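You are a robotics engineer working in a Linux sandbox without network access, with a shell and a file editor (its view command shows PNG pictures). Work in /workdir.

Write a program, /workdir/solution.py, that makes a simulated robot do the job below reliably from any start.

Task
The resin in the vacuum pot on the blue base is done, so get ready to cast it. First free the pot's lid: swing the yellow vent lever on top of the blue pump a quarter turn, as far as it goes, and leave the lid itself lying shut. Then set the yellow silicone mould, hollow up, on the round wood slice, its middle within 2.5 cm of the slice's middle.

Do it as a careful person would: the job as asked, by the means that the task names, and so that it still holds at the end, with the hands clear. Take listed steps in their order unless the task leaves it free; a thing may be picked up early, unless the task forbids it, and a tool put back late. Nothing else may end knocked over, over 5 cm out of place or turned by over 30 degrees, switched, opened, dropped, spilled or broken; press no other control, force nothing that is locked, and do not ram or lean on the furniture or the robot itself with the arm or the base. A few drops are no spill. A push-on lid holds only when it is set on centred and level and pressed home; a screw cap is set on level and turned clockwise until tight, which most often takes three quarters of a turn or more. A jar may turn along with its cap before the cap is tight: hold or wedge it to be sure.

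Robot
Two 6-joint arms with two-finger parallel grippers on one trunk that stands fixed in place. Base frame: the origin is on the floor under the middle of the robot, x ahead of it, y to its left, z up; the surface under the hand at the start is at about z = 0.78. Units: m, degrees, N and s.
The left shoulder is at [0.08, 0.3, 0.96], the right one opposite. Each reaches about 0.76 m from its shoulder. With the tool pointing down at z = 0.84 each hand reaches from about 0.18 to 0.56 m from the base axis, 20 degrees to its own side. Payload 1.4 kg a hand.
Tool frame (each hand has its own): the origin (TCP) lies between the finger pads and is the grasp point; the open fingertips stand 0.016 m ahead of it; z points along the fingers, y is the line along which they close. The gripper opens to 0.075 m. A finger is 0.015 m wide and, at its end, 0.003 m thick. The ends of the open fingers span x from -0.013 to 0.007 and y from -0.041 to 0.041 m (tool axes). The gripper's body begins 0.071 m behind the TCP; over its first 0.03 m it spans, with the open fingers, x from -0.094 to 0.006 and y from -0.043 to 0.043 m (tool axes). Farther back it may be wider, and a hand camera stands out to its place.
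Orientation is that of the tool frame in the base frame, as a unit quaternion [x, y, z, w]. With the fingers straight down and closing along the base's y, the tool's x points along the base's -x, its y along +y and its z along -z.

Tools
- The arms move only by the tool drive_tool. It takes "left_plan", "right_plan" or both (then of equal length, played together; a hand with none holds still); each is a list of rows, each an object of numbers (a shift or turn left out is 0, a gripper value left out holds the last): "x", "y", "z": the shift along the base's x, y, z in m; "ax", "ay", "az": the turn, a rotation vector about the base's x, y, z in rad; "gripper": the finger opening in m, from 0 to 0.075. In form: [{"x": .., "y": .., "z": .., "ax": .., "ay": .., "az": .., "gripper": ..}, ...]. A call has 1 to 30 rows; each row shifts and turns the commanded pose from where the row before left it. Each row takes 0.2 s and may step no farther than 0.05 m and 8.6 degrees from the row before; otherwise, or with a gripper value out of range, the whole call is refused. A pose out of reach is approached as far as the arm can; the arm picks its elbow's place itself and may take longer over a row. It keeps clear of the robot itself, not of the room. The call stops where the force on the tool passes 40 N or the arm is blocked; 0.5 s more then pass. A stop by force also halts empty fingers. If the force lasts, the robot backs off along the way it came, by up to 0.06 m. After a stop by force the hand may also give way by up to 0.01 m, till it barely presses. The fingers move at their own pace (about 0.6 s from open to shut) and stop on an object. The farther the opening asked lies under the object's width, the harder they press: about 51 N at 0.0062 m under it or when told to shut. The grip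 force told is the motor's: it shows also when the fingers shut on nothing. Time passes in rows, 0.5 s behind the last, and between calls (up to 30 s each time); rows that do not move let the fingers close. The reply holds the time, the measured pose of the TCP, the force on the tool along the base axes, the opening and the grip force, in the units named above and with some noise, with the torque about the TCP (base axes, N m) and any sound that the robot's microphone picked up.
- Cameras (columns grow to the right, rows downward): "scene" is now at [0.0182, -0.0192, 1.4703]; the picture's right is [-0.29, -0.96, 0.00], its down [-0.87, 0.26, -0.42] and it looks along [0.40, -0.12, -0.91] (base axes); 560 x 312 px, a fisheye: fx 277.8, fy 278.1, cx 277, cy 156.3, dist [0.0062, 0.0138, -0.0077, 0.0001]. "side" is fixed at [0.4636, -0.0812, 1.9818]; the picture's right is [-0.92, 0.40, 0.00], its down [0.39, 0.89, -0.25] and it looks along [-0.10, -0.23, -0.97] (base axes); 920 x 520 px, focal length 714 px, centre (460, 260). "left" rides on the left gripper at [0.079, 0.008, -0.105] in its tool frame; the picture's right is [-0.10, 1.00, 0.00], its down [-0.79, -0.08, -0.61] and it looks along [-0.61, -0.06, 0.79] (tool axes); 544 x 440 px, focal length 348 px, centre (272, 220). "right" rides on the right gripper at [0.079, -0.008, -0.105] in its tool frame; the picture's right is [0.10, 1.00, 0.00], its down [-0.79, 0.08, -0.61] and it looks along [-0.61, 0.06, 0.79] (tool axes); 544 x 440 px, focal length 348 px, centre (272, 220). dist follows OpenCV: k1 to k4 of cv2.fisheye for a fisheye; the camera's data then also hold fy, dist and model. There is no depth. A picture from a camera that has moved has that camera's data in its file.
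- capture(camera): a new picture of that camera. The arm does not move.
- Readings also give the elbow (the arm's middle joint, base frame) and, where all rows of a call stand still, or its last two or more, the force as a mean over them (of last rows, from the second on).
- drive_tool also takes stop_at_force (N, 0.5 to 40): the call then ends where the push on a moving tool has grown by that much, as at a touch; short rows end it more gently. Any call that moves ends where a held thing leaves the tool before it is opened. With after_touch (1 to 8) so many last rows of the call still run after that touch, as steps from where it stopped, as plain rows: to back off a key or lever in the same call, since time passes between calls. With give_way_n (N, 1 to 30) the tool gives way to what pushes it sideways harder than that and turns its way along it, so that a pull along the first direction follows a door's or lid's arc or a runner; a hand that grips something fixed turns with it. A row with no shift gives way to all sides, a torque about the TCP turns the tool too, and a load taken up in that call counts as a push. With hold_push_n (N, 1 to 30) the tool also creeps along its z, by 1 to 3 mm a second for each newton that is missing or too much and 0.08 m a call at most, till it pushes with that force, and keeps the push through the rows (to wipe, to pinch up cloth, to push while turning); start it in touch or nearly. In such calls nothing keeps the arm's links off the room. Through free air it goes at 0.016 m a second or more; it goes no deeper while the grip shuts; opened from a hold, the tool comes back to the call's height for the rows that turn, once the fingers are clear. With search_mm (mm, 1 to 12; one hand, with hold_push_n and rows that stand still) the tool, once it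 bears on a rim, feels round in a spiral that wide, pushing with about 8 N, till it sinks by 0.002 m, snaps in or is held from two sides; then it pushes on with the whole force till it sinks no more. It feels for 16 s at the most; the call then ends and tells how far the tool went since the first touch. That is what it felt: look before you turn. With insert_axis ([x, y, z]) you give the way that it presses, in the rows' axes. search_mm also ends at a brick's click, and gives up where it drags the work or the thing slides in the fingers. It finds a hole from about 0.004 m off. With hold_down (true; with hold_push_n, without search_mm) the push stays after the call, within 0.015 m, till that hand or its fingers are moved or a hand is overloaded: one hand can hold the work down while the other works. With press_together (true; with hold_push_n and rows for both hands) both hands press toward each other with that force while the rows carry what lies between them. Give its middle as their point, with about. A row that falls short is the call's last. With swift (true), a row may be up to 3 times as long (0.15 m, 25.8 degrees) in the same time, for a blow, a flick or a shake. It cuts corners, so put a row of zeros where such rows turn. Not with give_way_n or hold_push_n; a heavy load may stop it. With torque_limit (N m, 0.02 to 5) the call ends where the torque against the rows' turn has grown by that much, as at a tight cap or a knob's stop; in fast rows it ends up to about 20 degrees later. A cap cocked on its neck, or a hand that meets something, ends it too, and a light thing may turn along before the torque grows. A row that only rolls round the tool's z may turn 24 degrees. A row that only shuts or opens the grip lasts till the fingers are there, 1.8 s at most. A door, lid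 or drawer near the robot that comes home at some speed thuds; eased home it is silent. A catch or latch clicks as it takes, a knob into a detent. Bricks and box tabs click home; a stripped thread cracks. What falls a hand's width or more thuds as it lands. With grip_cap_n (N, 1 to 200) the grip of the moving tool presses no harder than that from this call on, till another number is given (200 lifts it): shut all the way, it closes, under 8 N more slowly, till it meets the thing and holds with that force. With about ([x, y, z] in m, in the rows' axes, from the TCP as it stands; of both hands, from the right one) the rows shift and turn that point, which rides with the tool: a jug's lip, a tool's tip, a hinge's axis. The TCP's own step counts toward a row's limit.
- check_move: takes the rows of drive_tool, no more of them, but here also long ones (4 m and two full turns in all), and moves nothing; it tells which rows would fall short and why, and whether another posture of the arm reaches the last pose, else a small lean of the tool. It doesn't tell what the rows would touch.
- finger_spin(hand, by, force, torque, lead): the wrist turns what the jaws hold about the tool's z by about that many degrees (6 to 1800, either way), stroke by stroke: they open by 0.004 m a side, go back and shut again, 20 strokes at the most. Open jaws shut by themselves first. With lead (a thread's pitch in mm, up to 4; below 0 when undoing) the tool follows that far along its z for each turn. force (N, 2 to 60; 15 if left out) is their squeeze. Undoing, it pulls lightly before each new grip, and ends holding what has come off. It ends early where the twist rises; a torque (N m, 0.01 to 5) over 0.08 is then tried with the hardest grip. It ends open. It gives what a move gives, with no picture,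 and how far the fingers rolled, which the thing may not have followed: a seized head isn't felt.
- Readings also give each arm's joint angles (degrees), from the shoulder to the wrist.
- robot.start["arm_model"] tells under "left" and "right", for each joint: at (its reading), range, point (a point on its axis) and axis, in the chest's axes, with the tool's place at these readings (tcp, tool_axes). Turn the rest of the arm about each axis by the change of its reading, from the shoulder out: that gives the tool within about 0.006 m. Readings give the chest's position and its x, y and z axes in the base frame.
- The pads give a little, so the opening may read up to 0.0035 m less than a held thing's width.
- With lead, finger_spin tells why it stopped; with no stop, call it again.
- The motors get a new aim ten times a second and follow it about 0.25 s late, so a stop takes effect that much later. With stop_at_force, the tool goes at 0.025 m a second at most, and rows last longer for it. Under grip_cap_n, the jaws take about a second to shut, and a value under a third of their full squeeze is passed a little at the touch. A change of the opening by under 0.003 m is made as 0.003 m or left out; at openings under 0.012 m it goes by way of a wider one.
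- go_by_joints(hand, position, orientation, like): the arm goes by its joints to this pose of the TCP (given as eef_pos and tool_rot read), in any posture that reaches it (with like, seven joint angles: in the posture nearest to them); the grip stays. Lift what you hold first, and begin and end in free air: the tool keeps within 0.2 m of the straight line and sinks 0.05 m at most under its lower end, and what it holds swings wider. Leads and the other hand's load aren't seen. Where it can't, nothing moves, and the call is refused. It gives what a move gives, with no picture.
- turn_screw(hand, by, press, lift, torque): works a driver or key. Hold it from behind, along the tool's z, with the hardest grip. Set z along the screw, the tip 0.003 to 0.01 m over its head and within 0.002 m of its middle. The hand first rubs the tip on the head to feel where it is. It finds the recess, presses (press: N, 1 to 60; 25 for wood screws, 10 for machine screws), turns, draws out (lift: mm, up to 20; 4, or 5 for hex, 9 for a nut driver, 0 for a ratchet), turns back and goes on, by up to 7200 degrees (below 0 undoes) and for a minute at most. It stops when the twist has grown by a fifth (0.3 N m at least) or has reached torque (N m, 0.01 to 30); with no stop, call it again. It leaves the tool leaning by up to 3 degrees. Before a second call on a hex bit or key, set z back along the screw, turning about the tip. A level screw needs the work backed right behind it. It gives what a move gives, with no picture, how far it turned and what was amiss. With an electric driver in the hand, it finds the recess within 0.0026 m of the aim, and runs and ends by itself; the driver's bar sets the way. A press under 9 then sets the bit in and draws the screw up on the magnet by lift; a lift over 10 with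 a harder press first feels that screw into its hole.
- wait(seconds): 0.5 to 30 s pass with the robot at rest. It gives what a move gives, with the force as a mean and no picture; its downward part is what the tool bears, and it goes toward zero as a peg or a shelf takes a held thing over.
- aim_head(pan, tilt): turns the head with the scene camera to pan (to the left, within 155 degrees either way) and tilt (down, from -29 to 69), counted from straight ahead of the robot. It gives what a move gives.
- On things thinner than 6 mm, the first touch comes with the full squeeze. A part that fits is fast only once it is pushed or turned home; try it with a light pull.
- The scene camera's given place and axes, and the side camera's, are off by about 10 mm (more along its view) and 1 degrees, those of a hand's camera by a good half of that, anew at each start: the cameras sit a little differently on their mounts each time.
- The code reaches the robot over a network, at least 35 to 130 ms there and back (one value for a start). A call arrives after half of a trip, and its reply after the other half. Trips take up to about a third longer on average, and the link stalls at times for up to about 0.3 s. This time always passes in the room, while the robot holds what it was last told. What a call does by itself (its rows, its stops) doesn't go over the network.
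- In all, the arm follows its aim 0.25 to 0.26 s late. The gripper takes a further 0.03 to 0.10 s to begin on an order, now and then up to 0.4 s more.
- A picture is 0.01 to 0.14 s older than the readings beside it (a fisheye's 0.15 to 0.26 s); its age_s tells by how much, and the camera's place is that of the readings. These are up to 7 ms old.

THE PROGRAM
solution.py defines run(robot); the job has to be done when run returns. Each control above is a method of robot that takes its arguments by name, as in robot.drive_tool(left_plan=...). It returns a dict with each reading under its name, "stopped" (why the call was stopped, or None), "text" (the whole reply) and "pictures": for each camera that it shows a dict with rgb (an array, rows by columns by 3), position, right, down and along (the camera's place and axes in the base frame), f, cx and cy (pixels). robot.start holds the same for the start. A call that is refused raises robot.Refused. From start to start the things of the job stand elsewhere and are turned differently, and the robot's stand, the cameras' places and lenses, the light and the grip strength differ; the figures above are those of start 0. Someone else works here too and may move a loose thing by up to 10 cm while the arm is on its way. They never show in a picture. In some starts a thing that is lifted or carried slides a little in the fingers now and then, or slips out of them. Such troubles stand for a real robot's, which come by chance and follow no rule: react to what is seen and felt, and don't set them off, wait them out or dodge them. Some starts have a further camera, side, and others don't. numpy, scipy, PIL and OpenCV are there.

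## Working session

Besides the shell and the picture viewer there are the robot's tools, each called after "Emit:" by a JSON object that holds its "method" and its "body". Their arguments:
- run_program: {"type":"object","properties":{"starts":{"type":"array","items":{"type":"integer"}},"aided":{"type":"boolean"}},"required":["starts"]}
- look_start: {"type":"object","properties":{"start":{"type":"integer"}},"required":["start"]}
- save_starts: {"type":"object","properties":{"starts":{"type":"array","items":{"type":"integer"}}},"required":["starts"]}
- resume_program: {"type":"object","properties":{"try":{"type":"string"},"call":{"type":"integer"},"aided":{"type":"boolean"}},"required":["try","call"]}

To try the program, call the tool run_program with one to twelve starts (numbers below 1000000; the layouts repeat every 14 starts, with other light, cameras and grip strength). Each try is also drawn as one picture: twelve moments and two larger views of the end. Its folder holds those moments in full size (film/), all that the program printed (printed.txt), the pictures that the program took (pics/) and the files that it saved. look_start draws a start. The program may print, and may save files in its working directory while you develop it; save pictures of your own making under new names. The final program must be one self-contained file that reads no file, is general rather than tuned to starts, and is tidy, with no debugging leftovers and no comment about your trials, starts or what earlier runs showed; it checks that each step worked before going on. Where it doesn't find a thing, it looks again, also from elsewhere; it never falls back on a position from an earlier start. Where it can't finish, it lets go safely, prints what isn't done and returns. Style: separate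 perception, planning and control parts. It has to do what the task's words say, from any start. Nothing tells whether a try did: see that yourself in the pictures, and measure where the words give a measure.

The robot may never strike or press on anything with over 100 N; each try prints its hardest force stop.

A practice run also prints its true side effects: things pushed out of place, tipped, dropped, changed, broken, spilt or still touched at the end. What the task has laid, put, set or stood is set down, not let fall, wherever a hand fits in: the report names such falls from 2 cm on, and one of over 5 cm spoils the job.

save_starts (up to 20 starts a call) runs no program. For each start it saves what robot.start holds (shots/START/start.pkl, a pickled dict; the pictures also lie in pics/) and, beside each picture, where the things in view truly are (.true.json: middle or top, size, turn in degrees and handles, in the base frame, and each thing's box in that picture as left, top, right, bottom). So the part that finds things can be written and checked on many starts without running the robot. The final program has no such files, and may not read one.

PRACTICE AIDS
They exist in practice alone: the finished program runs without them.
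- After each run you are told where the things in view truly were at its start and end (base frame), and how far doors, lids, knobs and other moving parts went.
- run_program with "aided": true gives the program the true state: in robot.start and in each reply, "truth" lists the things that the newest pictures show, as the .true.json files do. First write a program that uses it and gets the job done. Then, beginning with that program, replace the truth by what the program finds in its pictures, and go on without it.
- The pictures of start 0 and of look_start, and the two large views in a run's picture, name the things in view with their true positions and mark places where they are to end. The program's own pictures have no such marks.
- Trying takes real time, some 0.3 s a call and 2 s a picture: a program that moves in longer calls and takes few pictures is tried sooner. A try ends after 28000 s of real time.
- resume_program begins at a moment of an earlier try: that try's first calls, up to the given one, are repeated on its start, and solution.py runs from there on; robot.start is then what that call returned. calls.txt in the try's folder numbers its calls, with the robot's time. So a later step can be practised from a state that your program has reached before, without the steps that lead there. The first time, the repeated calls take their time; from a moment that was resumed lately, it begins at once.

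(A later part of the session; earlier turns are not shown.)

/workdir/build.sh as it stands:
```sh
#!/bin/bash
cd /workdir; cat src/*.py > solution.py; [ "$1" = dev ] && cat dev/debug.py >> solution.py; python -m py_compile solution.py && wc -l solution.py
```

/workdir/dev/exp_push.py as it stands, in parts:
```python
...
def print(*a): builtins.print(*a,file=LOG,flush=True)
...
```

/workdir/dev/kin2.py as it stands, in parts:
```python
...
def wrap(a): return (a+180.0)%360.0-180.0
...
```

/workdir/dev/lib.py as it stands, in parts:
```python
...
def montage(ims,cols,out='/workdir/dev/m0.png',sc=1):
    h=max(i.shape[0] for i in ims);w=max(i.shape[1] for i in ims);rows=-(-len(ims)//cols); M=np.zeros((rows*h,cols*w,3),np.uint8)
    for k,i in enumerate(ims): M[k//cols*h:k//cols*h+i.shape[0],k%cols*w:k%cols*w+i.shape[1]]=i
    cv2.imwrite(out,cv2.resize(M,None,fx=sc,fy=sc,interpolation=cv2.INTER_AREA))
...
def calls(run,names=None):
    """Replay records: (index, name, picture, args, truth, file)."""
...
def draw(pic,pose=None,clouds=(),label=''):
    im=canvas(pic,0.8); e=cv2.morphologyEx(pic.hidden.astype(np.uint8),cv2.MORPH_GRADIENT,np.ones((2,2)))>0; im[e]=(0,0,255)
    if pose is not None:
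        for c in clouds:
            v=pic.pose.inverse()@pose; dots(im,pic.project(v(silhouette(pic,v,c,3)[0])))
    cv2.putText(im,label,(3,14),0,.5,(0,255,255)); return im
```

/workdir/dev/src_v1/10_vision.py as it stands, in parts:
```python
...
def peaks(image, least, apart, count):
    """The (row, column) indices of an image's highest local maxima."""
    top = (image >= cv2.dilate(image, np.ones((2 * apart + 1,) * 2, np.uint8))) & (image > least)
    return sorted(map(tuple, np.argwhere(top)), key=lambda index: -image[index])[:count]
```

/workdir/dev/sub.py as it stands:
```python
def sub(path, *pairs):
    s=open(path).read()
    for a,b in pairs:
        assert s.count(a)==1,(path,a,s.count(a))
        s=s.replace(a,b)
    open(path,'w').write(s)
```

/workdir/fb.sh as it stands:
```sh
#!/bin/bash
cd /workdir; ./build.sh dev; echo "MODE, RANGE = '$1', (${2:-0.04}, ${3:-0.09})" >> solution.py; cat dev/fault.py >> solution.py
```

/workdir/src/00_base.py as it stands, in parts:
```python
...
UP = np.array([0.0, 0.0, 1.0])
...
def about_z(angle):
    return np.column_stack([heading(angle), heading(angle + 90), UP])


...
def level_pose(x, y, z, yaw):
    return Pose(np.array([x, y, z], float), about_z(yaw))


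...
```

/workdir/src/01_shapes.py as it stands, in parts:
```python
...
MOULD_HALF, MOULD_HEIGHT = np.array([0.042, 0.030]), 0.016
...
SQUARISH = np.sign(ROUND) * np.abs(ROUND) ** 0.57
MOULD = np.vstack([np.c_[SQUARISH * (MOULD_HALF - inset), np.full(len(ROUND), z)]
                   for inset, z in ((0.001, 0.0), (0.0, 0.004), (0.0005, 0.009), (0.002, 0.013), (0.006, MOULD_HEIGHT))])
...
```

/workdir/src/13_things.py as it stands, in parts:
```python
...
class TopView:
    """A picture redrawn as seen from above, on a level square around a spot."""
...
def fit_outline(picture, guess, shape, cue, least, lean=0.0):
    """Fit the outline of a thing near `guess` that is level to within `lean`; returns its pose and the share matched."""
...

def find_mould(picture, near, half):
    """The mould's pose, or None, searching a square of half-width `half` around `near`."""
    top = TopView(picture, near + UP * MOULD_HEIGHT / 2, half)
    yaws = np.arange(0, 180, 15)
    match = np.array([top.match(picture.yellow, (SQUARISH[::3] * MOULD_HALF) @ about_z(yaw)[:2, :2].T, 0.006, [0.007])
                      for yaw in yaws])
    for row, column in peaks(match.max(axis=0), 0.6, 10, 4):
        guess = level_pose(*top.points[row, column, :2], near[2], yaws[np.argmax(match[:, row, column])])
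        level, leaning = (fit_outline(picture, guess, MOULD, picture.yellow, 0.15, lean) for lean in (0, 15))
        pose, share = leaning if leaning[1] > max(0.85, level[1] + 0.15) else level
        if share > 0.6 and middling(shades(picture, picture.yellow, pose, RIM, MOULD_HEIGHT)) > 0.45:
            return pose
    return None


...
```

Emit:
{"method": "run_program", "body": {"starts": [1,2,4,5,6], "aided": true}}

```text
start 1: the program ran to its end; ended at 190 s after 111 calls; force stops 0; side effects: none; picture: runs/022_start1/film.png
truly, at the start (base frame, m): vent valve middle [0.545, 0.7, 0.959], turned to 0.0 degrees (shut 0.0, open 90.0); yellow silicone mould middle [0.381, 0.172, 0.788], turned -136.0 degrees; large wood slice face top [0.294, 0.327, 0.794], turned 138.0 degrees; plastic cup middle [0.368, 0.75, 0.871], turned 0.0 degrees; degasser lid middle [0.368, 0.754, 0.954], turned to -0.0 degrees (shut 0.0, open 100.0); sponge middle [-0.06, 0.63, 0.816]; rough wood slice middle [0.294, 0.327, 0.787], turned -172.0 degrees
truly, at the end (base frame, m): vent valve middle [0.545, 0.7, 0.959], turned to 0.0 degrees (shut 0.0, open 90.0); yellow silicone mould middle [0.297, 0.325, 0.802], turned -124.0 degrees; large wood slice face top [0.3, 0.319, 0.794], turned 139.0 degrees; degasser lid middle [0.368, 0.754, 0.954], turned to -0.0 degrees (shut 0.0, open 100.0); sponge middle [-0.06, 0.63, 0.816]; plastic cup middle [0.368, 0.75, 0.871], turned 0.0 degrees; rough wood slice middle [0.3, 0.319, 0.787], turned -171.0 degrees; vacuum pump switch middle [0.528, 0.635, 0.838], turned to -14.0 degrees (shut -14.0, open 14.0)
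truly, parts that move: vent valve turns from 0 (shut) to 90 (open) degrees: 0 at the start, 0 to 0 on the way, 0 at the end; degasser lid turns from 0 (shut) to 100 (open) degrees: -0 at the start, -0 to -0 on the way, -0 at the end; vacuum pump switch turns from -14 (shut) to 14 (open) degrees: -14 at the start, -14 to -14 on the way, -14 at the end
Setback: the mould has slipped from the fingers.
Setback: the mould first had to be drawn to where a hand can take it.
Setback: the mould first had to be drawn to where a hand can take it.
Done: the pot is vented and the mould lies on the slice.

start 2: the program ran to its end; ended at 154 s after 104 calls; force stops 0; side effects: none; picture: runs/022_start2/film.png
truly, at the start (base frame, m): vent valve middle [0.534, -0.598, 0.959], turned to 0.0 degrees (shut 0.0, open 90.0); yellow silicone mould middle [0.299, -0.016, 0.788], turned 121.0 degrees; large wood slice face top [0.363, -0.168, 0.794], turned -155.0 degrees; rusty nail middle [0.166, -0.778, 0.785], turned -90.0 degrees; kitchen scale tare button middle [0.238, -0.457, 0.799], slid to -0.0 (shut 0.0, open 0.002); dry piece of bark middle [0.137, -0.827, 0.786], turned -135.0 degrees; compass middle [0.044, -0.799, 0.79], turned -118.0 degrees; kitchen scale middle [0.338, -0.475, 0.789], turned -133.0 degrees; wooden stirring stick middle [0.309, -0.914, 0.784], turned -49.0 degrees; wooden stirring stick middle [0.296, -0.928, 0.784], turned -44.0 degrees; vacuum pump switch middle [0.5, -0.54, 0.838], turned to -14.0 degrees (shut -14.0, open 14.0); wooden stirring stick middle [0.282, -0.941, 0.784], turned -39.0 degrees; foam brush middle [0.025, -0.95, 0.79], turned -166.0 degrees; resin-coated bark middle [-0.068, -0.896, 0.787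], turned -135.0 degrees; dry piece of bark middle [0.223, -1.001, 0.787], turned -121.0 degrees; work lamp switch middle [0.411, -0.98, 0.813], turned to 14.0 degrees (shut -14.0, open 14.0)
truly, at the end (base frame, m): vent valve middle [0.534, -0.598, 0.959], turned to 0.0 degrees (shut 0.0, open 90.0); yellow silicone mould middle [0.364, -0.169, 0.802], turned 108.0 degrees; large wood slice face top [0.364, -0.169, 0.794], turned -155.0 degrees; rusty nail middle [0.122, -0.73, 0.785], turned -118.0 degrees; big rusty nail middle [0.052, -0.733, 0.786], turned -142.0 degrees; kitchen scale middle [0.338, -0.475, 0.789], turned -133.0 degrees; rusty nail middle [0.166, -0.778, 0.785], turned -90.0 degrees; rusty nail middle [0.031, -0.759, 0.785], turned -11.0 degrees; big rusty nail middle [0.003, -0.752, 0.786], turned 79.0 degrees; rusty nail middle [0.034, -0.789, 0.785], turned -162.0 degrees; compass needle middle [0.042, -0.798, 0.792], turned to 0.0 degrees (shut 0.0, open 360.0); compass middle [0.044, -0.799, 0.79], turned -118.0 degrees; dry piece of bark middle [0.137, -0.827, 0.786], turned -135.0 degrees; work lamp arm middle [0.262, -0.917, 1.198], turned to 0.0 degrees (shut 0.0, open -75.0); wooden stirring stick middle [0.309, -0.914, 0.784], turned -49.0 degrees; resin-wet nail middle [-0.077, -0.883, 0.792], turned -135.0 degrees
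truly, parts that move: vent valve turns from 0 (shut) to 90 (open) degrees: 0 at the start, 0 to 0 on the way, 0 at the end; kitchen scale tare button slides from 0 (shut) to 2 (open) mm: -0 at the start, -0 to -0 on the way, -0 at the end; vacuum pump switch turns from -14 (shut) to 14 (open) degrees: -14 at the start, -14 to -14 on the way, -14 at the end; work lamp switch turns from -14 (shut) to 14 (open) degrees: 14 at the start, 14 to 14 on the way, 14 at the end; degasser lid turns from 0 (shut) to 100 (open) degrees: -0 at the start, -0 to -0 on the way, -0 at the end; work lamp arm turns from 0 (shut) to -75 (open) degrees: 0 at the start, 0 to 0 on the way, 0 at the end; compass needle turns from 0 (shut) to 360 (open) degrees: 0 at the start, 0 to 0 on the way, 0 at the end
Setback: the mould has slipped from the fingers.
Setback: the mould first had to be drawn to where a hand can take it.
Done: the pot is vented and the mould lies on the slice.

start 4: the program ran to its end; ended at 146 s after 112 calls; force stops 0; side effects: none; picture: runs/022_start4/film.png
truly, at the start (base frame, m): vent valve middle [0.75, 0.005, 0.959], turned to 0.0 degrees (shut 0.0, open 90.0); yellow silicone mould middle [0.333, 0.123, 0.788], turned 78.0 degrees; large wood slice face top [0.527, 0.14, 0.794], turned -140.0 degrees; big rusty nail middle [0.506, -0.432, 0.786], turned -97.0 degrees; rusty nail middle [0.553, -0.38, 0.785], turned -73.0 degrees; rusty nail middle [0.508, -0.465, 0.785], turned 34.0 degrees; big rusty nail middle [0.484, -0.479, 0.786], turned 124.0 degrees; rough wood slice middle [0.527, 0.14, 0.787], turned -90.0 degrees; kitchen scale tare button middle [0.608, -0.218, 0.799], slid to -0.0 (shut 0.0, open 0.002);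 rusty nail middle [0.532, -0.484, 0.785], turned -117.0 degrees; compass needle middle [0.544, -0.485, 0.792], turned to 0.0 degrees (shut 0.0, open 360.0); rusty nail middle [0.618, -0.383, 0.785], turned -45.0 degrees; compass middle [0.546, -0.484, 0.79], turned -73.0 degrees; dry piece of bark middle [0.631, -0.438, 0.786], turned -90.0 degrees; kitchen scale middle [0.692, -0.16, 0.789], turned -88.0 degrees; resin-coated bark middle [0.536, -0.632, 0.787], turned -90.0 degrees
truly, at the end (base frame, m): vent valve middle [0.75, 0.005, 0.959], turned to 0.0 degrees (shut 0.0, open 90.0); yellow silicone mould middle [0.524, 0.141, 0.802], turned 70.0 degrees; large wood slice face top [0.528, 0.14, 0.794], turned -140.0 degrees; big rusty nail middle [0.506, -0.432, 0.786], turned -97.0 degrees; rusty nail middle [0.553, -0.38, 0.785], turned -73.0 degrees; rusty nail middle [0.508, -0.465, 0.785], turned 34.0 degrees; big rusty nail middle [0.484, -0.479, 0.786], turned 124.0 degrees; kitchen scale tare button middle [0.608, -0.218, 0.799], slid to -0.0 (shut 0.0, open 0.002); rusty nail middle [0.532, -0.484, 0.785], turned -117.0 degrees; compass needle middle [0.544, -0.485, 0.792], turned to 0.0 degrees (shut 0.0, open 360.0); rusty nail middle [0.618, -0.383, 0.785], turned -45.0 degrees; compass middle [0.546, -0.484, 0.79], turned -73.0 degrees; dry piece of bark middle [0.631, -0.438, 0.786], turned -90.0 degrees; rough wood slice middle [0.528, 0.14, 0.787], turned -90.0 degrees; kitchen scale middle [0.692, -0.16, 0.789], turned -88.0 degrees; resin-coated bark middle [0.536, -0.632, 0.787], turned -90.0 degrees
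truly, parts that move: vent valve turns from 0 (shut) to 90 (open) degrees: 0 at the start, 0 to 0 on the way, 0 at the end; kitchen scale tare button slides from 0 (shut) to 2 (open) mm: -0 at the start, -0 to -0 on the way, -0 at the end; compass needle turns from 0 (shut) to 360 (open) degrees: 0 at the start, 0 to 0 on the way, 0 at the end; vacuum pump switch turns from -14 (shut) to 14 (open) degrees: -14 at the start, -14 to -14 on the way, -14 at the end; vacuum gauge needle turns from 0 (shut) to 275 (open) degrees: -0 at the start, -0 to -0 on the way, -0 at the end
Setback: the mould has slipped from the fingers.
Setback: the mould first had to be drawn to where a hand can take it.
Done: the pot is vented and the mould lies on the slice.

start 5: the program ran to its end; ended at 105 s after 79 calls; force stops 0; side effects: none; picture: runs/022_start5/film.png
truly, at the start (base frame, m): vent valve middle [0.75, 0.005, 0.959], turned to 0.0 degrees (shut 0.0, open 90.0); yellow silicone mould middle [0.323, 0.018, 0.788], turned -161.0 degrees; large wood slice face top [0.393, 0.15, 0.794], turned 127.0 degrees; rough wood slice middle [0.393, 0.15, 0.787], turned 177.0 degrees; kitchen scale tare button middle [0.538, -0.218, 0.799], slid to -0.0 (shut 0.0, open 0.002); big rusty nail middle [0.506, -0.432, 0.786], turned -97.0 degrees; rusty nail middle [0.553, -0.38, 0.785], turned -73.0 degrees; rusty nail middle [0.508, -0.465, 0.785], turned 34.0 degrees; big rusty nail middle [0.484, -0.479, 0.786], turned 124.0 degrees; rusty nail middle [0.532, -0.484, 0.785], turned -117.0 degrees; compass needle middle [0.544, -0.485, 0.792], turned to 0.0 degrees (shut 0.0, open 360.0); compass middle [0.546, -0.484, 0.79], turned -73.0 degrees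; kitchen scale middle [0.622, -0.16, 0.789], turned -88.0 degrees; resin-coated bark middle [0.536, -0.632, 0.787], turned -90.0 degrees; foam brush middle [0.639, -0.604, 0.79], turned -121.0 degrees; vacuum pump switch middle [0.685, 0.022, 0.838], turned to -14.0 degrees (shut -14.0, open 14.0)
truly, at the end (base frame, m): vent valve middle [0.75, 0.005, 0.959], turned to 0.0 degrees (shut 0.0, open 90.0); yellow silicone mould middle [0.393, 0.155, 0.802], turned -160.0 degrees; large wood slice face top [0.393, 0.15, 0.794], turned 127.0 degrees; kitchen scale tare button middle [0.538, -0.218, 0.799], slid to -0.0 (shut 0.0, open 0.002); big rusty nail middle [0.506, -0.432, 0.786], turned -97.0 degrees; rusty nail middle [0.553, -0.38, 0.785], turned -73.0 degrees; rusty nail middle [0.508, -0.465, 0.785], turned 34.0 degrees; big rusty nail middle [0.484, -0.479, 0.786], turned 124.0 degrees; rusty nail middle [0.532, -0.484, 0.785], turned -117.0 degrees; compass needle middle [0.544, -0.485, 0.792], turned to 0.0 degrees (shut 0.0, open 360.0); compass middle [0.546, -0.484, 0.79], turned -73.0 degrees; rough wood slice middle [0.393, 0.15, 0.787], turned 177.0 degrees; kitchen scale middle [0.622, -0.16, 0.789], turned -88.0 degrees; resin-coated bark middle [0.536, -0.632, 0.787], turned -90.0 degrees; foam brush middle [0.639, -0.604, 0.79], turned -121.0 degrees; vacuum pump switch middle [0.685, 0.022, 0.838], turned to -14.0 degrees (shut -14.0, open 14.0)
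truly, parts that move: vent valve turns from 0 (shut) to 90 (open) degrees: 0 at the start, 0 to 0 on the way, 0 at the end; kitchen scale tare button slides from 0 (shut) to 2 (open) mm: -0 at the start, -0 to -0 on the way, -0 at the end; compass needle turns from 0 (shut) to 360 (open) degrees: 0 at the start, 0 to 0 on the way, 0 at the end; vacuum pump switch turns from -14 (shut) to 14 (open) degrees: -14 at the start, -14 to -14 on the way, -14 at the end
Setback: the mould has slipped from the fingers.
Done: the pot is vented and the mould lies on the slice.

start 6: the program ran to its end; ended at 169 s after 116 calls; force stops 0; side effects: none; picture: runs/022_start6/film.png
truly, at the start (base frame, m): vent valve middle [0.75, 0.005, 0.959], turned to 0.0 degrees (shut 0.0, open 90.0); yellow silicone mould middle [0.261, 0.126, 0.788], turned 102.0 degrees; large wood slice face top [0.391, 0.081, 0.794], turned 141.0 degrees; kitchen scale tare button middle [0.441, -0.164, 0.799], slid to -0.0 (shut 0.0, open 0.002); big rusty nail middle [0.506, -0.432, 0.786], turned -97.0 degrees; rusty nail middle [0.553, -0.38, 0.785], turned -73.0 degrees; rusty nail middle [0.508, -0.465, 0.785], turned 34.0 degrees; big rusty nail middle [0.484, -0.479, 0.786], turned 124.0 degrees; rough wood slice middle [0.391, 0.081, 0.787], turned -169.0 degrees; rusty nail middle [0.532, -0.484, 0.785], turned -117.0 degrees; compass needle middle [0.544, -0.485, 0.792], turned to 0.0 degrees (shut 0.0, open 360.0); compass middle [0.546, -0.484, 0.79], turned -73.0 degrees; rusty nail middle [0.618, -0.383, 0.785], turned -45.0 degrees; kitchen scale middle [0.525, -0.106, 0.789], turned -88.0 degrees; dry piece of bark middle [0.631, -0.438, 0.786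], turned -90.0 degrees; resin-wet nail middle [0.515, -0.631, 0.792], turned 91.0 degrees
truly, at the end (base frame, m): vent valve middle [0.75, 0.005, 0.959], turned to 0.0 degrees (shut 0.0, open 90.0); yellow silicone mould middle [0.39, 0.078, 0.802], turned 115.0 degrees; large wood slice face top [0.392, 0.081, 0.794], turned 142.0 degrees; kitchen scale tare button middle [0.441, -0.164, 0.799], slid to -0.0 (shut 0.0, open 0.002); big rusty nail middle [0.506, -0.432, 0.786], turned -97.0 degrees; rusty nail middle [0.553, -0.38, 0.785], turned -73.0 degrees; rusty nail middle [0.508, -0.465, 0.785], turned 34.0 degrees; big rusty nail middle [0.484, -0.479, 0.786], turned 124.0 degrees; rusty nail middle [0.532, -0.484, 0.785], turned -117.0 degrees; compass needle middle [0.544, -0.485, 0.792], turned to 0.0 degrees (shut 0.0, open 360.0); kitchen scale middle [0.525, -0.106, 0.789], turned -88.0 degrees; rusty nail middle [0.618, -0.383, 0.785], turned -45.0 degrees; compass middle [0.546, -0.484, 0.79], turned -73.0 degrees; dry piece of bark middle [0.631, -0.438, 0.786], turned -90.0 degrees; rough wood slice middle [0.392, 0.081, 0.787], turned -168.0 degrees; resin-coated bark middle [0.536, -0.632, 0.787], turned -90.0 degrees
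truly, parts that move: vent valve turns from 0 (shut) to 90 (open) degrees: 0 at the start, 0 to 0 on the way, 0 at the end; kitchen scale tare button slides from 0 (shut) to 2 (open) mm: -0 at the start, -0 to -0 on the way, -0 at the end; compass needle turns from 0 (shut) to 360 (open) degrees: 0 at the start, 0 to 0 on the way, 0 at the end
Setback: the mould has slipped from the fingers.
Setback: the mould first had to be drawn to where a hand can take it.
Done: the pot is vented and the mould lies on the slice.
```

```bash
cd /workdir; python dev/rs.py runs/022_*; grep -v '    J ' runs/022_start1/log.txt | cut -c1-230 | sed -n 18,90p; ./fb.sh any
```

```text
022_start1 F4 dz0..0 dxy0 P m s PICK 313 85 comfort 1.00 m m m G0.0548 m s m s G0.0656 <[34] FAULT drop 55 t=47.7 lever 0.0 mould [0.317, 0.278, 0.8] -137.0 tilt 18> G0.0 G0.0751 <[42] PRINT Setback: the mould has slipped from the fingers.> m s DRAG [ 0. -0. -0.] m m G0.0 G0.0751 <[62] PRINT Setback: the mould first had to be drawn to where a hand can take it.> m s DRAG [ 0. -0. -0.] m m G0.0 G0.0745 <[82] PRINT Setback: the mould first had to be drawn to where a hand can take it.> m s PICK 325 85 comfort 1.00 m m m G0.0543 m s G0.0751 m s <[111] END t=189.8 lever 0.0 mould [0.297, 0.325, 0.802] -124.0 tilt 0>
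022_start2 F8 dz0..0 dxy0 P m s PICK 27 85 comfort 0.72 m m m m m G0.0546 m s m s G0.0655 <[43] FAULT drop 67 t=52.9 lever 0.0 mould [0.346, -0.111, 0.797] 115.0 tilt 22> G0.0 G0.075 <[51] PRINT Setback: the mould has slipped from the fingers.> m s DRAG [-0.   0.1 -0. ] m m G0.0 G0.075 <[71] PRINT Setback: the mould first had to be drawn to where a hand can take it.> m s PICK 15 85 comfort 1.00 m m m G0.0546 m s m s G0.0745 m s <[104] END t=154.3 lever 0.0 mould [0.364, -0.169, 0.802] 108.0 tilt 0>
022_start4 F8 dz0..0 dxy0 P m s PICK 346 75 comfort 0.79 m m m m m G0.0545 m s m s G0.0664 <[43] FAULT drop 69 t=48.8 lever 0.0 mould [0.46, 0.116, 0.796] 70.0 tilt 13> G0.0 G0.0751 <[53] PRINT Setback: the mould has slipped from the fingers.> m s DRAG [-0. -0. -0.] m m m G0.0 G0.0751 <[84] PRINT Setback: the mould first had to be drawn to where a hand can take it.> m s PICK 328 75 comfort 1.00 m m m G0.0545 m s G0.0751 m s <[112] END t=146.1 lever 0.0 mould [0.524, 0.141, 0.802] 70.0 tilt 0>
022_start5 F6 dz0..0 dxy0 P m s PICK 287 85 comfort 1.00 m m m G0.0545 m s m s G0.0663 <[41] FAULT drop 45 t=49.4 lever 0.0 mould [0.371, 0.117, 0.802] -160.0 tilt 0> G0.0 G0.0749 <[50] PRINT Setback: the mould has slipped from the fingers.> m s PICK 289 85 comfort 1.00 m m m G0.0545 m s G0.0749 m s <[79] END t=105.3 lever 0.0 mould [0.393, 0.155, 0.802] -160.0 tilt 0>
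022_start6 F10 dz0..0 dxy0 P m s PICK 9 95 comfort 0.63 m m m G0.0544 m s m s G0.0663 <[32] FAULT drop 69 t=45.0 lever 0.0 mould [0.326, 0.102, 0.796] 158.0 tilt 17> G0.0 G0.0745 <[41] PRINT Setback: the mould has slipped from the fingers.> m s DRAG [-0.  0. -0.] m m G0.0 G0.0748 <[61] PRINT Setback: the mould first had to be drawn to where a hand can take it.> m s PICK 61 85 comfort 1.00 m m m m m G0.0544 m s m s G0.0745 m s <[116] END t=169.4 lever 0.0 mould [0.39, 0.078, 0.802] 115.0 tilt 0>
[19]   grip (0.0,) 0.0548 F [2.  0.1 2.7]
[21]   settled miss [-0.2 -0.2  0.3] bias [ 3.1 -3.   6.5] F [ 0.9  1.1 -2.7] lever 0.0
[23]   settled miss [ 2.  -0.5 -0.8] bias [-0.  -0.3  1.2] F [ 2.5 -0.7 -0.7] lever 0.0
[25] look left tip [291.4 337.3 811.7] q0.92 t=38.2 lever 0.0 mould [0.292, 0.338, 0.82] -135.0 tilt 2
[25] find_mould [291.4 335.6 806.6] yaw 132.0 up [-1.2 -0.4]
[25]   tip in mould [ 3.2 -1.2  5. ]
[25] find_slice [290.3 328.  779.6] yaw -0.6 up [ 1.  -0.3]
[27]   settled miss [-0.3  0.3 -0.3] bias [-0.  -3.4  1.2] F [ 1.9  2.  -2.4] lever 0.0
[29] look left tip [290.9 329.2 816.8] q0.92 t=41.2 lever 0.0 mould [0.291, 0.331, 0.825] -136.0 tilt 2
[29] find_mould [293.1 329.7 802. ] yaw 146.4 up [ 2.2 -3. ]
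[29]   tip in mould [ 4.4  0.8 14.5]
[29] find_slice [289.9 327.4 778.8] yaw 0.2 up [ 2.  -0.2]
[31]   settled miss [ 0.7  1.8 -0.3] bias [ 2.7 -0.7  1.2] F [-3.6  0.   0.1] lever 0.0
[33]   grip (0.066,) 0.0656 F [-0.8 -0.9  0.1]
[34] FAULT drop 55 t=47.7 lever 0.0 mould [0.317, 0.278, 0.8] -137.0 tilt 18
[36]   grip (0.0,) 0.0 F [-1.1 -0.7 -0.5]
[37]   settled miss [-2.5  0.2 -0.4] bias [ 2.7 -0.7  1.2] F [ 2.9 -0.3 -0.1] lever 0.0
[41]   grip (0.075,) 0.0751 F [-0.2  0.2 -1. ]
[42] PRINT Setback: the mould has slipped from the fingers.
[45] find_mould [324.3 305.  776.6] yaw 136.5 up [0.1 0.1]
[45] find_slice [290.  337.  784.8] yaw -1.6 up [-0.2 -0.1]
[45] plan_drag Stance(side='left', yaw=np.float64(256.4515901984861), pitch=85, twist=120) ; [ 0. -0. -0.]
[47]   moved 9 miss [ 0.3  0.1 -2.4] F [-0.3  0.6  2.1] t=77.5 lever 0.0 mould [0.313, 0.287, 0.802] -133.0 tilt 0
[49] look left tip [322.1 301.4 872.5] q0.92 t=78.6 lever 0.0 mould [0.313, 0.287, 0.802] -133.0 tilt 0
[49] find_mould [306.2 293.5 792.6] yaw 136.0 up [ 2.  -0.4]
[49]   tip in mould [ -2.5 -16.9  80.2]
[49] shows_hollow True
[50]   settled miss [-0.3  0.2 -1.4] bias [0. 0. 0.] F [4.1 1.1 0. ] lever 0.0
[52] look left tip [307.9 290.8 826.2] q0.92 t=81.8 lever 0.0 mould [0.313, 0.287, 0.802] -133.0 tilt 0
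[52] find_mould [309.4 293.1 792.5] yaw 135.8 up [ 2.5 -1.3]
[52]   tip in mould [ 2.1  1.4 33.4]
[54]   grip (0.0,) 0.0 F [1.3 0.7 1.2]
[55]   settled miss [-1.6 -0.1 -2.6] bias [0. 0. 0.] F [-1.2  0.8  1.9] lever 0.0
[60]   grip (0.075,) 0.0751 F [-0.7 -0.5 -1.8]
[62]   moved 9 miss [2.3 3.3 2.2] F [-1.6 -2.9 -2.7] t=107.8 lever 0.0 mould [0.344, 0.251, 0.796] -124.0 tilt 11
[62] PRINT Setback: the mould first had to be drawn to where a hand can take it.
[65] find_mould [355.6 267.  774. ] yaw 137.1 up [0.1 0.1]
[65] find_slice [297.2 326.5 786.5] yaw -3.0 up [-0.2 -0.2]
[65] plan_drag Stance(side='left', yaw=np.float64(257.1251232573687), pitch=85, twist=120) ; [ 0. -0. -0.]
[67]   moved 9 miss [ 0.4  0.7 -1.6] F [-0.9  1.7  1.8] t=119.6 lever 0.0 mould [0.344, 0.251, 0.796] -124.0 tilt 11
[69] look left tip [352.  262.1 871.7] q0.92 t=120.8 lever 0.0 mould [0.344, 0.251, 0.796] -124.0 tilt 11
[69] find_mould [336.3 258.2 783.8] yaw 151.0 up [ 2.9 -2.6]
[69]   tip in mould [ -5.5 -14.2  88.1]
[69] shows_hollow True
[70]   settled miss [-0.8  0.2 -1.3] bias [0. 0. 0.] F [-0.1  0.6  1. ] lever 0.0
[72] look left tip [341.4 252.1 817.9] q0.92 t=124.1 lever 0.0 mould [0.344, 0.251, 0.796] -124.0 tilt 11
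[72] find_mould [341.1 258.5 788.7] yaw 144.7 up [  9.7 -13.3]
[72]   tip in mould [ 5.2  0.8 28.9]
[74]   grip (0.0,) 0.0 F [-0.3 -0.8  0.8]
[75]   settled miss [-0.7  1.2 -1.3] bias [0. 0. 0.] F [ 0.4 -0.4  1.7] lever 0.0
[80]   grip (0.075,) 0.0745 F [ 1.1 -0.4 -1.9]
[82]   moved 9 miss [0.5 2.  3.4] F [-0.2 -3.1 -1.2] t=147.8 lever 0.0 mould [0.35, 0.242, 0.788] -124.0 tilt 0
[82] PRINT Setback: the mould first had to be drawn to where a hand can take it.
[85] find_mould [353.4 250.3 780.3] yaw 144.8 up [13.3 13.7]
[85] find_slice [297.2 324.8 788.2] yaw -3.6 up [-0.2 -0.2]
[85] plan_pick left ; Aim [354.  250.  796.1] 325 85 comfort 1.00
[88] look left tip [351.1 250.4 868.8] q0.92 t=157.7 lever 0.0 mould [0.35, 0.242, 0.788] -124.0 tilt 0
[88] find_mould [346.7 247.7 778.5] yaw 144.1 up [ 0.5 -0.7]
[88]   tip in mould [ 1.3 -5.1 90.1]
[88] shows_hollow True
[91]   settled miss [ 0.7 -0.5  1.6] bias [-2.  -1.7 -2. ] F [0.7 0.7 1.3] lever 0.0
[93] look left tip [348.4 245.8 810.2] q0.92 t=162.6 lever 0.0 mould [0.35, 0.242, 0.788] -124.0 tilt 0
[93] find_mould [348.9 245.3 779. ] yaw 143.8 up [ 1.  -1.3]
[93]   tip in mould [ 3.5 -0.4 30.9]
[94]   settled miss [-0.1 -0.8 -0.7] bias [-2.  -1.7 -2. ] F [1.5 1.  2.3] lever 0.0
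[96] look left tip [351.1 244.2 780. ] q0.92 t=166.3 lever 0.0 mould [0.35, 0.242, 0.788] -124.0 tilt 0
[96] find_mould [350.  243.9 779.5] yaw 144.3 up [ 1.4 -1.4]
[96]   tip in mould [ 1.3 -0.9  0.3]
[98]   grip (0.0,) 0.0543 F [ 1.  -0.1  3. ]
[100]   settled miss [-0.4 -1.1 -0.4] bias [ 3.9 -1.7  7.1] F [-1.3 -0.4 -2.3] lever 0.0
[102]   settled miss [ 1.6  0.9 -0.2] bias [-0.3 -1.7  2.9] F [ 2.5 -1.1 -1.3] lever 0.0
[104] look left tip [300.3 326.5 811.4] q0.92 t=177.7 lever 0.0 mould [0.301, 0.327, 0.819] -124.0 tilt 1
[104] find_mould [301.5 324.4 805.9] yaw 143.9 up [-1.7 -0.7]
1379 solution.py
```

```bash
cd /workdir; cat > dev/t_a.py <<'EOF'
from lib import *
ims=[]
for run,ns in [('022_start1',(25,29,69,72,85))]:
    for n,name,pic,args,T,f in calls(run,['find_mould']):
        if n not in ns: continue
        m=T['yellow silicone mould']
        near,half=args
        top = TopView(pic, near + UP * MOULD_HEIGHT / 2, half); yaws = np.arange(0, 180, 15)
        match = np.array([top.match(pic.yellow, (SQUARISH[::3] * MOULD_HALF) @ about_z(yaw)[:2, :2].T, 0.006, [0.007]) for yaw in yaws])
        row,column=peaks(match.max(axis=0), 0.1, 10, 4)[0]
        guess = level_pose(*top.points[row, column, :2], near[2], yaws[np.argmax(match[:, row, column])])
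        out=[]
        for lean in (0,15):
            pose,share=fit_outline(pic,guess,MOULD,pic.yellow,0.15,lean); out.append(f'\n  {lean}: share {share:.2f} yaw {pose.yaw:.0f} tilt {np.degrees(pose.R[:2,2]).round(0)} p {(pose.p*1000).round(0)}')
            if lean==0: ims.append(draw(pic,pose,[MOULD],f'{run} {n}'))
        print(run,n,m['centre'],m['yaw']+90,m['tilt'],f'peak {match.max():.2f} guess {guess.yaw:.0f}',match[:,row,column].round(2),*out)
montage(ims[:4],2,sc=1)
EOF
python dev/t_a.py
```

```text
022_start1 25 [0.292, 0.338, 0.82] -45.0 2 peak 0.94 guess 135 [0.57 0.5  0.31 0.41 0.47 0.59 0.62 0.65 0.83 0.94 0.77 0.66] 
  0: share 1.00 yaw 132 tilt [-1. -0.] p [291. 336. 807.] 
  15: share 1.00 yaw 132 tilt [-3. -2.] p [292. 336. 807.]
022_start1 29 [0.291, 0.331, 0.825] -46.0 2 peak 0.91 guess 150 [0.6  0.43 0.3  0.32 0.42 0.38 0.38 0.37 0.49 0.65 0.91 0.78] 
  0: share 0.62 yaw 146 tilt [ 2. -3.] p [293. 330. 802.] 
  15: share 0.78 yaw 141 tilt [ -2. -17.] p [292. 332. 808.]
022_start1 69 [0.344, 0.251, 0.796] -34.0 11 peak 1.00 guess 150 [0.84 0.64 0.64 0.56 0.53 0.55 0.61 0.63 0.67 0.87 1.   1.  ] 
  0: share 0.85 yaw 151 tilt [ 3. -3.] p [336. 258. 784.] 
  15: share 0.94 yaw 145 tilt [ 10. -11.] p [337. 259. 786.]
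022_start1 72 [0.344, 0.251, 0.796] -34.0 11 peak 0.99 guess 165 [0.88 0.67 0.66 0.56 0.43 0.53 0.59 0.61 0.64 0.88 0.97 0.99] 
  0: share 0.78 yaw 154 tilt [ 2. -2.] p [340. 256. 784.] 
  15: share 0.95 yaw 145 tilt [ 10. -13.] p [341. 258. 789.]
022_start1 85 [0.35, 0.242, 0.788] -34.0 0 peak 0.95 guess 150 [0.71 0.59 0.59 0.57 0.62 0.6  0.64 0.71 0.81 0.95 0.95 0.86] 
  0: share 0.79 yaw 148 tilt [0. 0.] p [358. 255. 776.] 
  15: share 0.95 yaw 145 tilt [13. 14.] p [353. 250. 780.]
```

View /workdir/dev/m0.png

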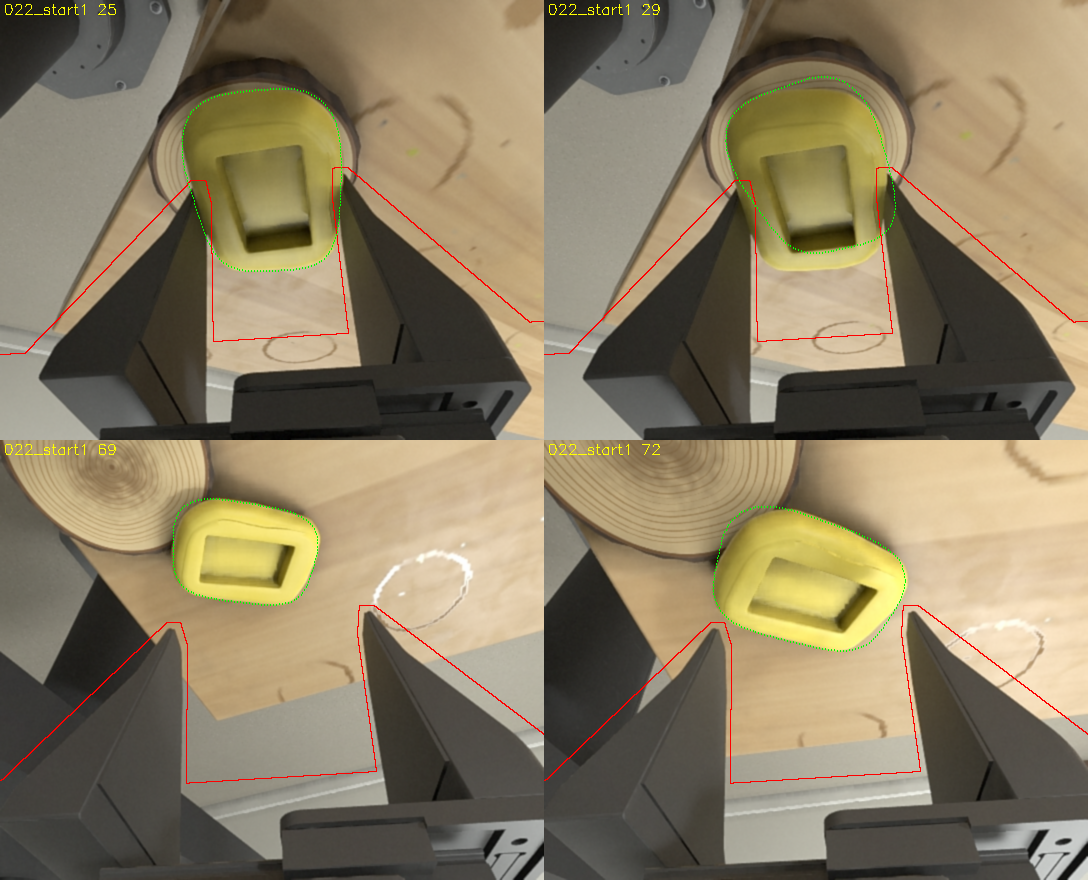

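```bash
cd /workdir; cat > /tmp/e2.py <<'EOF'
import sys; sys.path.insert(0,'dev')
from sub import sub
sub('src/13_things.py',
('''def find_mould(picture, near, half):''','''def fit_mould(picture, guess):
    """The best fit of the mould near a guess, and its share matched; a level fit is preferred to a leaning one."""
    fits = []
    for lean, twist in itertools.product((0, 15), (0, -15, 15)):
        pose, share = fit_outline(picture, guess @ level_pose(0, 0, 0, twist), MOULD, picture.yellow, 0.15, lean)
        fits.append((pose, share - lean / 100))
        if share > 0.9:
            break
    return max(fits, key=lambda fit: fit[1])


def find_mould(picture, near, half):'''),
('''        level, leaning = (fit_outline(picture, guess, MOULD, picture.yellow, 0.15, lean) for lean in (0, 15))
        pose, share = leaning if leaning[1] > max(0.85, level[1] + 0.15) else level
''','''        pose, share = fit_mould(picture, guess)
'''))
EOF
python /tmp/e2.py
cat > dev/t_b.py <<'EOF'
from lib import *
import lib
from multiprocessing import Pool
def job(run):
    out=[]
    _f=lib.fit_mould; last=[]
    def spy(p,g): r=_f(p,g); last.append(r[1]); return r
    lib.fit_mould=spy
    try:
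      for n,name,pic,args,T,f in calls(run,['find_mould']):
        m=T.get('yellow silicone mould'); last.clear(); t=time.time()
        r=lib.find_mould(pic,*args); t=time.time()-t
        if r is None: out.append((run,n,pic.doubt,None,last[:],m and m['centre'])); continue
        e=wrap(r.yaw-m['yaw']-90,180) if m else 0
        out.append((run,n,pic.doubt,last[-1],e,np.degrees(np.arccos(r.R[2,2])),m['tilt'] if m else -1,t))
    except Exception as ex: out.append((run,-1,0,None,str(ex),0))
    lib.fit_mould=_f
    return out
runs=[os.path.basename(r) for r in sorted(glob.glob('runs/0[12]*')) if os.path.exists(r+'/calls.pkl') and os.path.basename(r)>='013']
with Pool(8) as p: R=sum(p.map(job,runs),[])
for r in R:
    if r[3] is None: print('NONE',r)
for d in (1,3):
    A=np.array([r[3:] for r in R if r[3] is not None and r[2]==d])
    print(d,len(A),'share pct',np.percentile(A[:,0],[0,1,5,25,50]),'yaw err',np.percentile(np.abs(A[:,1]),[50,90,99,100]),'tilt',np.percentile(A[A[:,3]<5,2],[50,90,99,100]),'time',A[:,4].max())
for r in R:
    if r[3] is not None and (r[3]<0.8 or abs(r[4])>8 or (r[5]>9 and r[6]<5)): print(r[0],r[1],r[2],np.round(r[3:],2))
EOF
nproc; time python dev/t_b.py
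```

```text
2
NONE ('013_start4', 141, 1.0, None, [], [0.524, 0.141, 0.802])
NONE ('021_start0', 39, 3.0, None, [0.49], [0.378, -0.185, 0.8])
NONE ('021_start0', 41, 3.0, None, [0.47], [0.378, -0.185, 0.8])
NONE ('021_start1', 37, 3.0, None, [], [0.32, 0.279, 0.8])
NONE ('021_start1', 39, 3.0, None, [], [0.32, 0.279, 0.8])
NONE ('021_start10', 41, 3.0, None, [0.36923076923076925], [0.32, 0.251, 0.788])
NONE ('021_start10', 43, 3.0, None, [0.3484848484848485], [0.32, 0.251, 0.788])
1 105 share pct [0.8   0.81  0.854 0.952 1.   ] yaw err [ 3.41   7.45  14.326 14.369] tilt [ 0.131  0.179 20.31  27.297] time 2.7803523540496826
3 511 share pct [0.712 0.785 0.812 0.92  0.943] yaw err [ 2.82   6.924 10.066 78.323] tilt [ 1.89   3.89  21.385 23.743] time 0.3632063865661621
013_start2 75 3.0 [ 1.   -9.77  1.68  0.    0.21]
013_start2 79 3.0 [ 0.94 -9.21  3.43  0.    0.18]
013_start2 82 3.0 [ 0.92 -8.84  3.59  0.    0.16]
013_start2 100 3.0 [ 0.95 -9.38  4.5   0.    0.16]
013_start7 99 3.0 [ 0.85 -7.28 20.47  2.    0.29]
013_start7 103 3.0 [ 0.85 -7.21 20.8   3.    0.28]
013_start7 107 3.0 [ 0.85 -7.   19.44  2.    0.2 ]
013_start7 110 3.0 [ 0.85 -7.26 19.53  3.    0.28]
015_start16 71 3.0 [  1.   -10.14   2.21   0.     0.19]
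015_start16 76 3.0 [ 0.94 -8.99  3.53  0.    0.15]
015_start16 79 3.0 [ 0.92 -8.19  3.95  0.    0.11]
015_start16 96 3.0 [ 0.93 -9.16  4.12  0.    0.12]
016_start43 70 1.0 [ 0.82  0.6  27.3   0.    2.27]
016_start43 91 3.0 [0.71 3.28 5.76 1.   0.34]
019_start44 63 3.0 [  1.   -10.03   0.92   0.     0.14]
019_start44 67 3.0 [ 0.95 -9.01  3.4   0.    0.14]
019_start44 70 3.0 [ 0.92 -8.19  3.48  0.    0.18]
019_start44 89 3.0 [ 0.94 -8.83  4.16  0.    0.15]
019_start49 338 3.0 [ 0.85 -6.65 23.74  3.    0.22]
019_start49 341 3.0 [ 0.85 -7.02 18.37  3.    0.2 ]
019_start52 138 3.0 [ 0.78 -0.91  1.75  5.    0.18]
021_start1 47 1.0 [  0.86 -14.18   0.08  17.     1.38]
021_start1 64 1.0 [  0.86 -14.33   0.08  17.     2.43]
021_start1 81 1.0 [  0.83 -11.6    0.1   17.     1.44]
021_start1 98 1.0 [  0.86 -11.72   0.11  17.     0.5 ]
021_start1 115 1.0 [  0.86 -14.37   0.09  17.     0.57]
021_start1 127 1.0 [  0.86 -12.32   0.1   17.     0.55]
021_start1 144 1.0 [  0.86 -11.77   0.1   17.     0.5 ]
021_start1 161 1.0 [  0.86 -11.44   0.09  17.     0.5 ]
021_start11 98 3.0 [ 0.8  -0.04  3.63  1.    0.2 ]
021_start3 40 3.0 [  0.96 -11.41   2.17  17.     0.19]
021_start3 48 1.0 [ 1.   -9.09  0.03 17.    2.44]
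021_start3 51 3.0 [ 0.78 -8.65 21.27 17.    0.15]
021_start3 53 3.0 [ 0.78 -8.49 21.41 17.    0.17]
021_start3 57 3.0 [ 0.78 -7.95 20.79 17.    0.21]
021_start7 27 3.0 [ 0.85 -6.63 22.86  0.    0.15]
021_start7 30 3.0 [ 0.85 -6.42 23.35  1.    0.19]
021_start7 33 3.0 [ 0.85 -7.18 22.72  0.    0.16]
021_start7 37 3.0 [ 0.85 -7.36 22.51  0.    0.18]
021_start7 48 3.0 [ 0.82 78.32  1.2   0.    0.15]
022_start1 65 1.0 [ 0.98 -8.87  0.11 11.    2.4 ]
022_start1 85 1.0 [ 0.8  -1.24 19.45  0.    1.84]
022_start2 10 3.0 [ 1.   -9.86  1.46  0.    0.15]
022_start2 14 3.0 [ 0.85 -8.03  2.17  0.    0.16]
022_start2 20 3.0 [ 0.93 -8.23  3.56  0.    0.09]
022_start2 23 3.0 [ 0.93 -8.14  3.62  0.    0.11]
022_start2 57 3.0 [  0.87 -11.84   2.04  23.     0.09]
022_start2 61 3.0 [ 0.79 -9.45 22.9  23.    0.09]
022_start2 78 3.0 [ 1.   -9.52  0.92  0.    0.06]
022_start2 82 3.0 [ 0.94 -8.83  3.52  0.    0.05]
022_start2 85 3.0 [ 0.92 -8.09  3.36  0.    0.05]
022_start2 103 3.0 [ 0.93 -8.92  4.35  0.    0.08]
022_start4 59 3.0 [ 0.92 -9.93  5.43 13.    0.1 ]
022_start4 63 3.0 [  0.89 -10.51   5.28  13.     0.24]
022_start4 74 3.0 [  0.89 -10.07   5.43  13.     0.19]
022_start5 24 3.0 [ 0.85 -3.28 11.73  4.    0.24]
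022_start6 51 3.0 [ 0.78 -2.78 16.42 17.    0.08]
real	0m43.127s
user	1m6.355s
sys	0m14.383s
```

```bash
cd /workdir; cat > dev/t_a.py <<'EOF'
from lib import *
import lib
ims=[]
for run,ns in [('013_start7',(99,103)),('019_start49',(338,)),('021_start7',(27,48)),('016_start43',(91,))]:
    for n,name,pic,args,T,f in calls(run,['find_mould']):
        if n not in ns: continue
        m=T['yellow silicone mould']
        _f=lib.fit_outline; fits=[]
        def spy(*a): r=_f(*a); fits.append((a[-1],)+r); return r
        lib.fit_outline=spy; r=lib.find_mould(pic,*args); lib.fit_outline=_f
        print(run,n,m['centre'],m['yaw']+90,m['tilt'])
        for lean,pose,share in fits: print(f'  {lean}: share {share:.2f} yaw {pose.yaw:.0f} tilt {np.degrees(pose.R[:2,2]).round(0)} p {(pose.p*1000).round(0)}')
        ims.append(draw(pic,fits[0][1],[MOULD],f'{run} {n}'))
montage(ims,3,sc=.8)
EOF
python dev/t_a.py
```

```text
013_start7 99 [0.414, -0.192, 0.817] -64.0 2
  0: share 0.81 yaw 110 tilt [-0.  2.] p [ 415. -195.  804.]
  0: share 0.81 yaw 110 tilt [-0.  2.] p [ 415. -195.  804.]
  0: share 0.78 yaw 111 tilt [-0.  2.] p [ 415. -195.  804.]
  15: share 1.00 yaw 109 tilt [ 9. 18.] p [ 415. -194.  803.]
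013_start7 103 [0.372, -0.232, 0.815] -64.0 3
  0: share 0.74 yaw 110 tilt [-0.  2.] p [ 372. -235.  802.]
  0: share 0.75 yaw 110 tilt [-0.  3.] p [ 372. -235.  802.]
  0: share 0.73 yaw 111 tilt [-0.  2.] p [ 372. -235.  802.]
  15: share 1.00 yaw 109 tilt [ 9. 18.] p [ 372. -234.  801.]
019_start49 338 [0.399, -0.192, 0.817] -63.0 3
  0: share 0.80 yaw 110 tilt [0. 3.] p [ 400. -194.  803.]
  0: share 0.81 yaw 110 tilt [0. 3.] p [ 400. -194.  803.]
  0: share 0.80 yaw 111 tilt [0. 3.] p [ 400. -194.  803.]
  15: share 1.00 yaw 110 tilt [15. 18.] p [ 400. -193.  803.]
021_start7 27 [0.415, -0.192, 0.82] -63.0 0
  0: share 0.73 yaw 113 tilt [-0.  2.] p [ 415. -194.  808.]
  0: share 0.75 yaw 112 tilt [-0.  2.] p [ 415. -194.  808.]
  0: share 0.73 yaw 114 tilt [-0.  1.] p [ 415. -194.  808.]
  15: share 1.00 yaw 110 tilt [11. 19.] p [ 415. -193.  807.]
021_start7 48 [0.335, -0.17, 0.788] -73.0 0
  0: share 0.78 yaw -176 tilt [-1. -1.] p [ 333. -174.  805.]
  0: share 0.51 yaw 157 tilt [-0. -0.] p [ 331. -167.  806.]
  0: share 0.82 yaw -175 tilt [-1. -1.] p [ 333. -174.  806.]
  15: share 0.82 yaw -177 tilt [-0. -8.] p [ 333. -173.  808.]
  15: share 0.58 yaw 159 tilt [-4. -6.] p [ 332. -167.  807.]
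  15: share 0.84 yaw -175 tilt [-7. -8.] p [ 335. -172.  810.]
016_start43 91 [0.294, 0.331, 0.82] -45.0 1
  0: share 0.64 yaw 145 tilt [ 2. -3.] p [296. 329. 798.]
  0: share 0.71 yaw 138 tilt [ 3. -5.] p [294. 328. 799.]
  0: share 0.63 yaw 148 tilt [ 2. -2.] p [296. 329. 797.]
  15: share 0.79 yaw 142 tilt [ -2. -16.] p [295. 332. 803.]
  15: share 0.83 yaw 138 tilt [  0. -13.] p [294. 331. 802.]
  15: share 0.79 yaw 143 tilt [ -1. -16.] p [295. 333. 803.]
```

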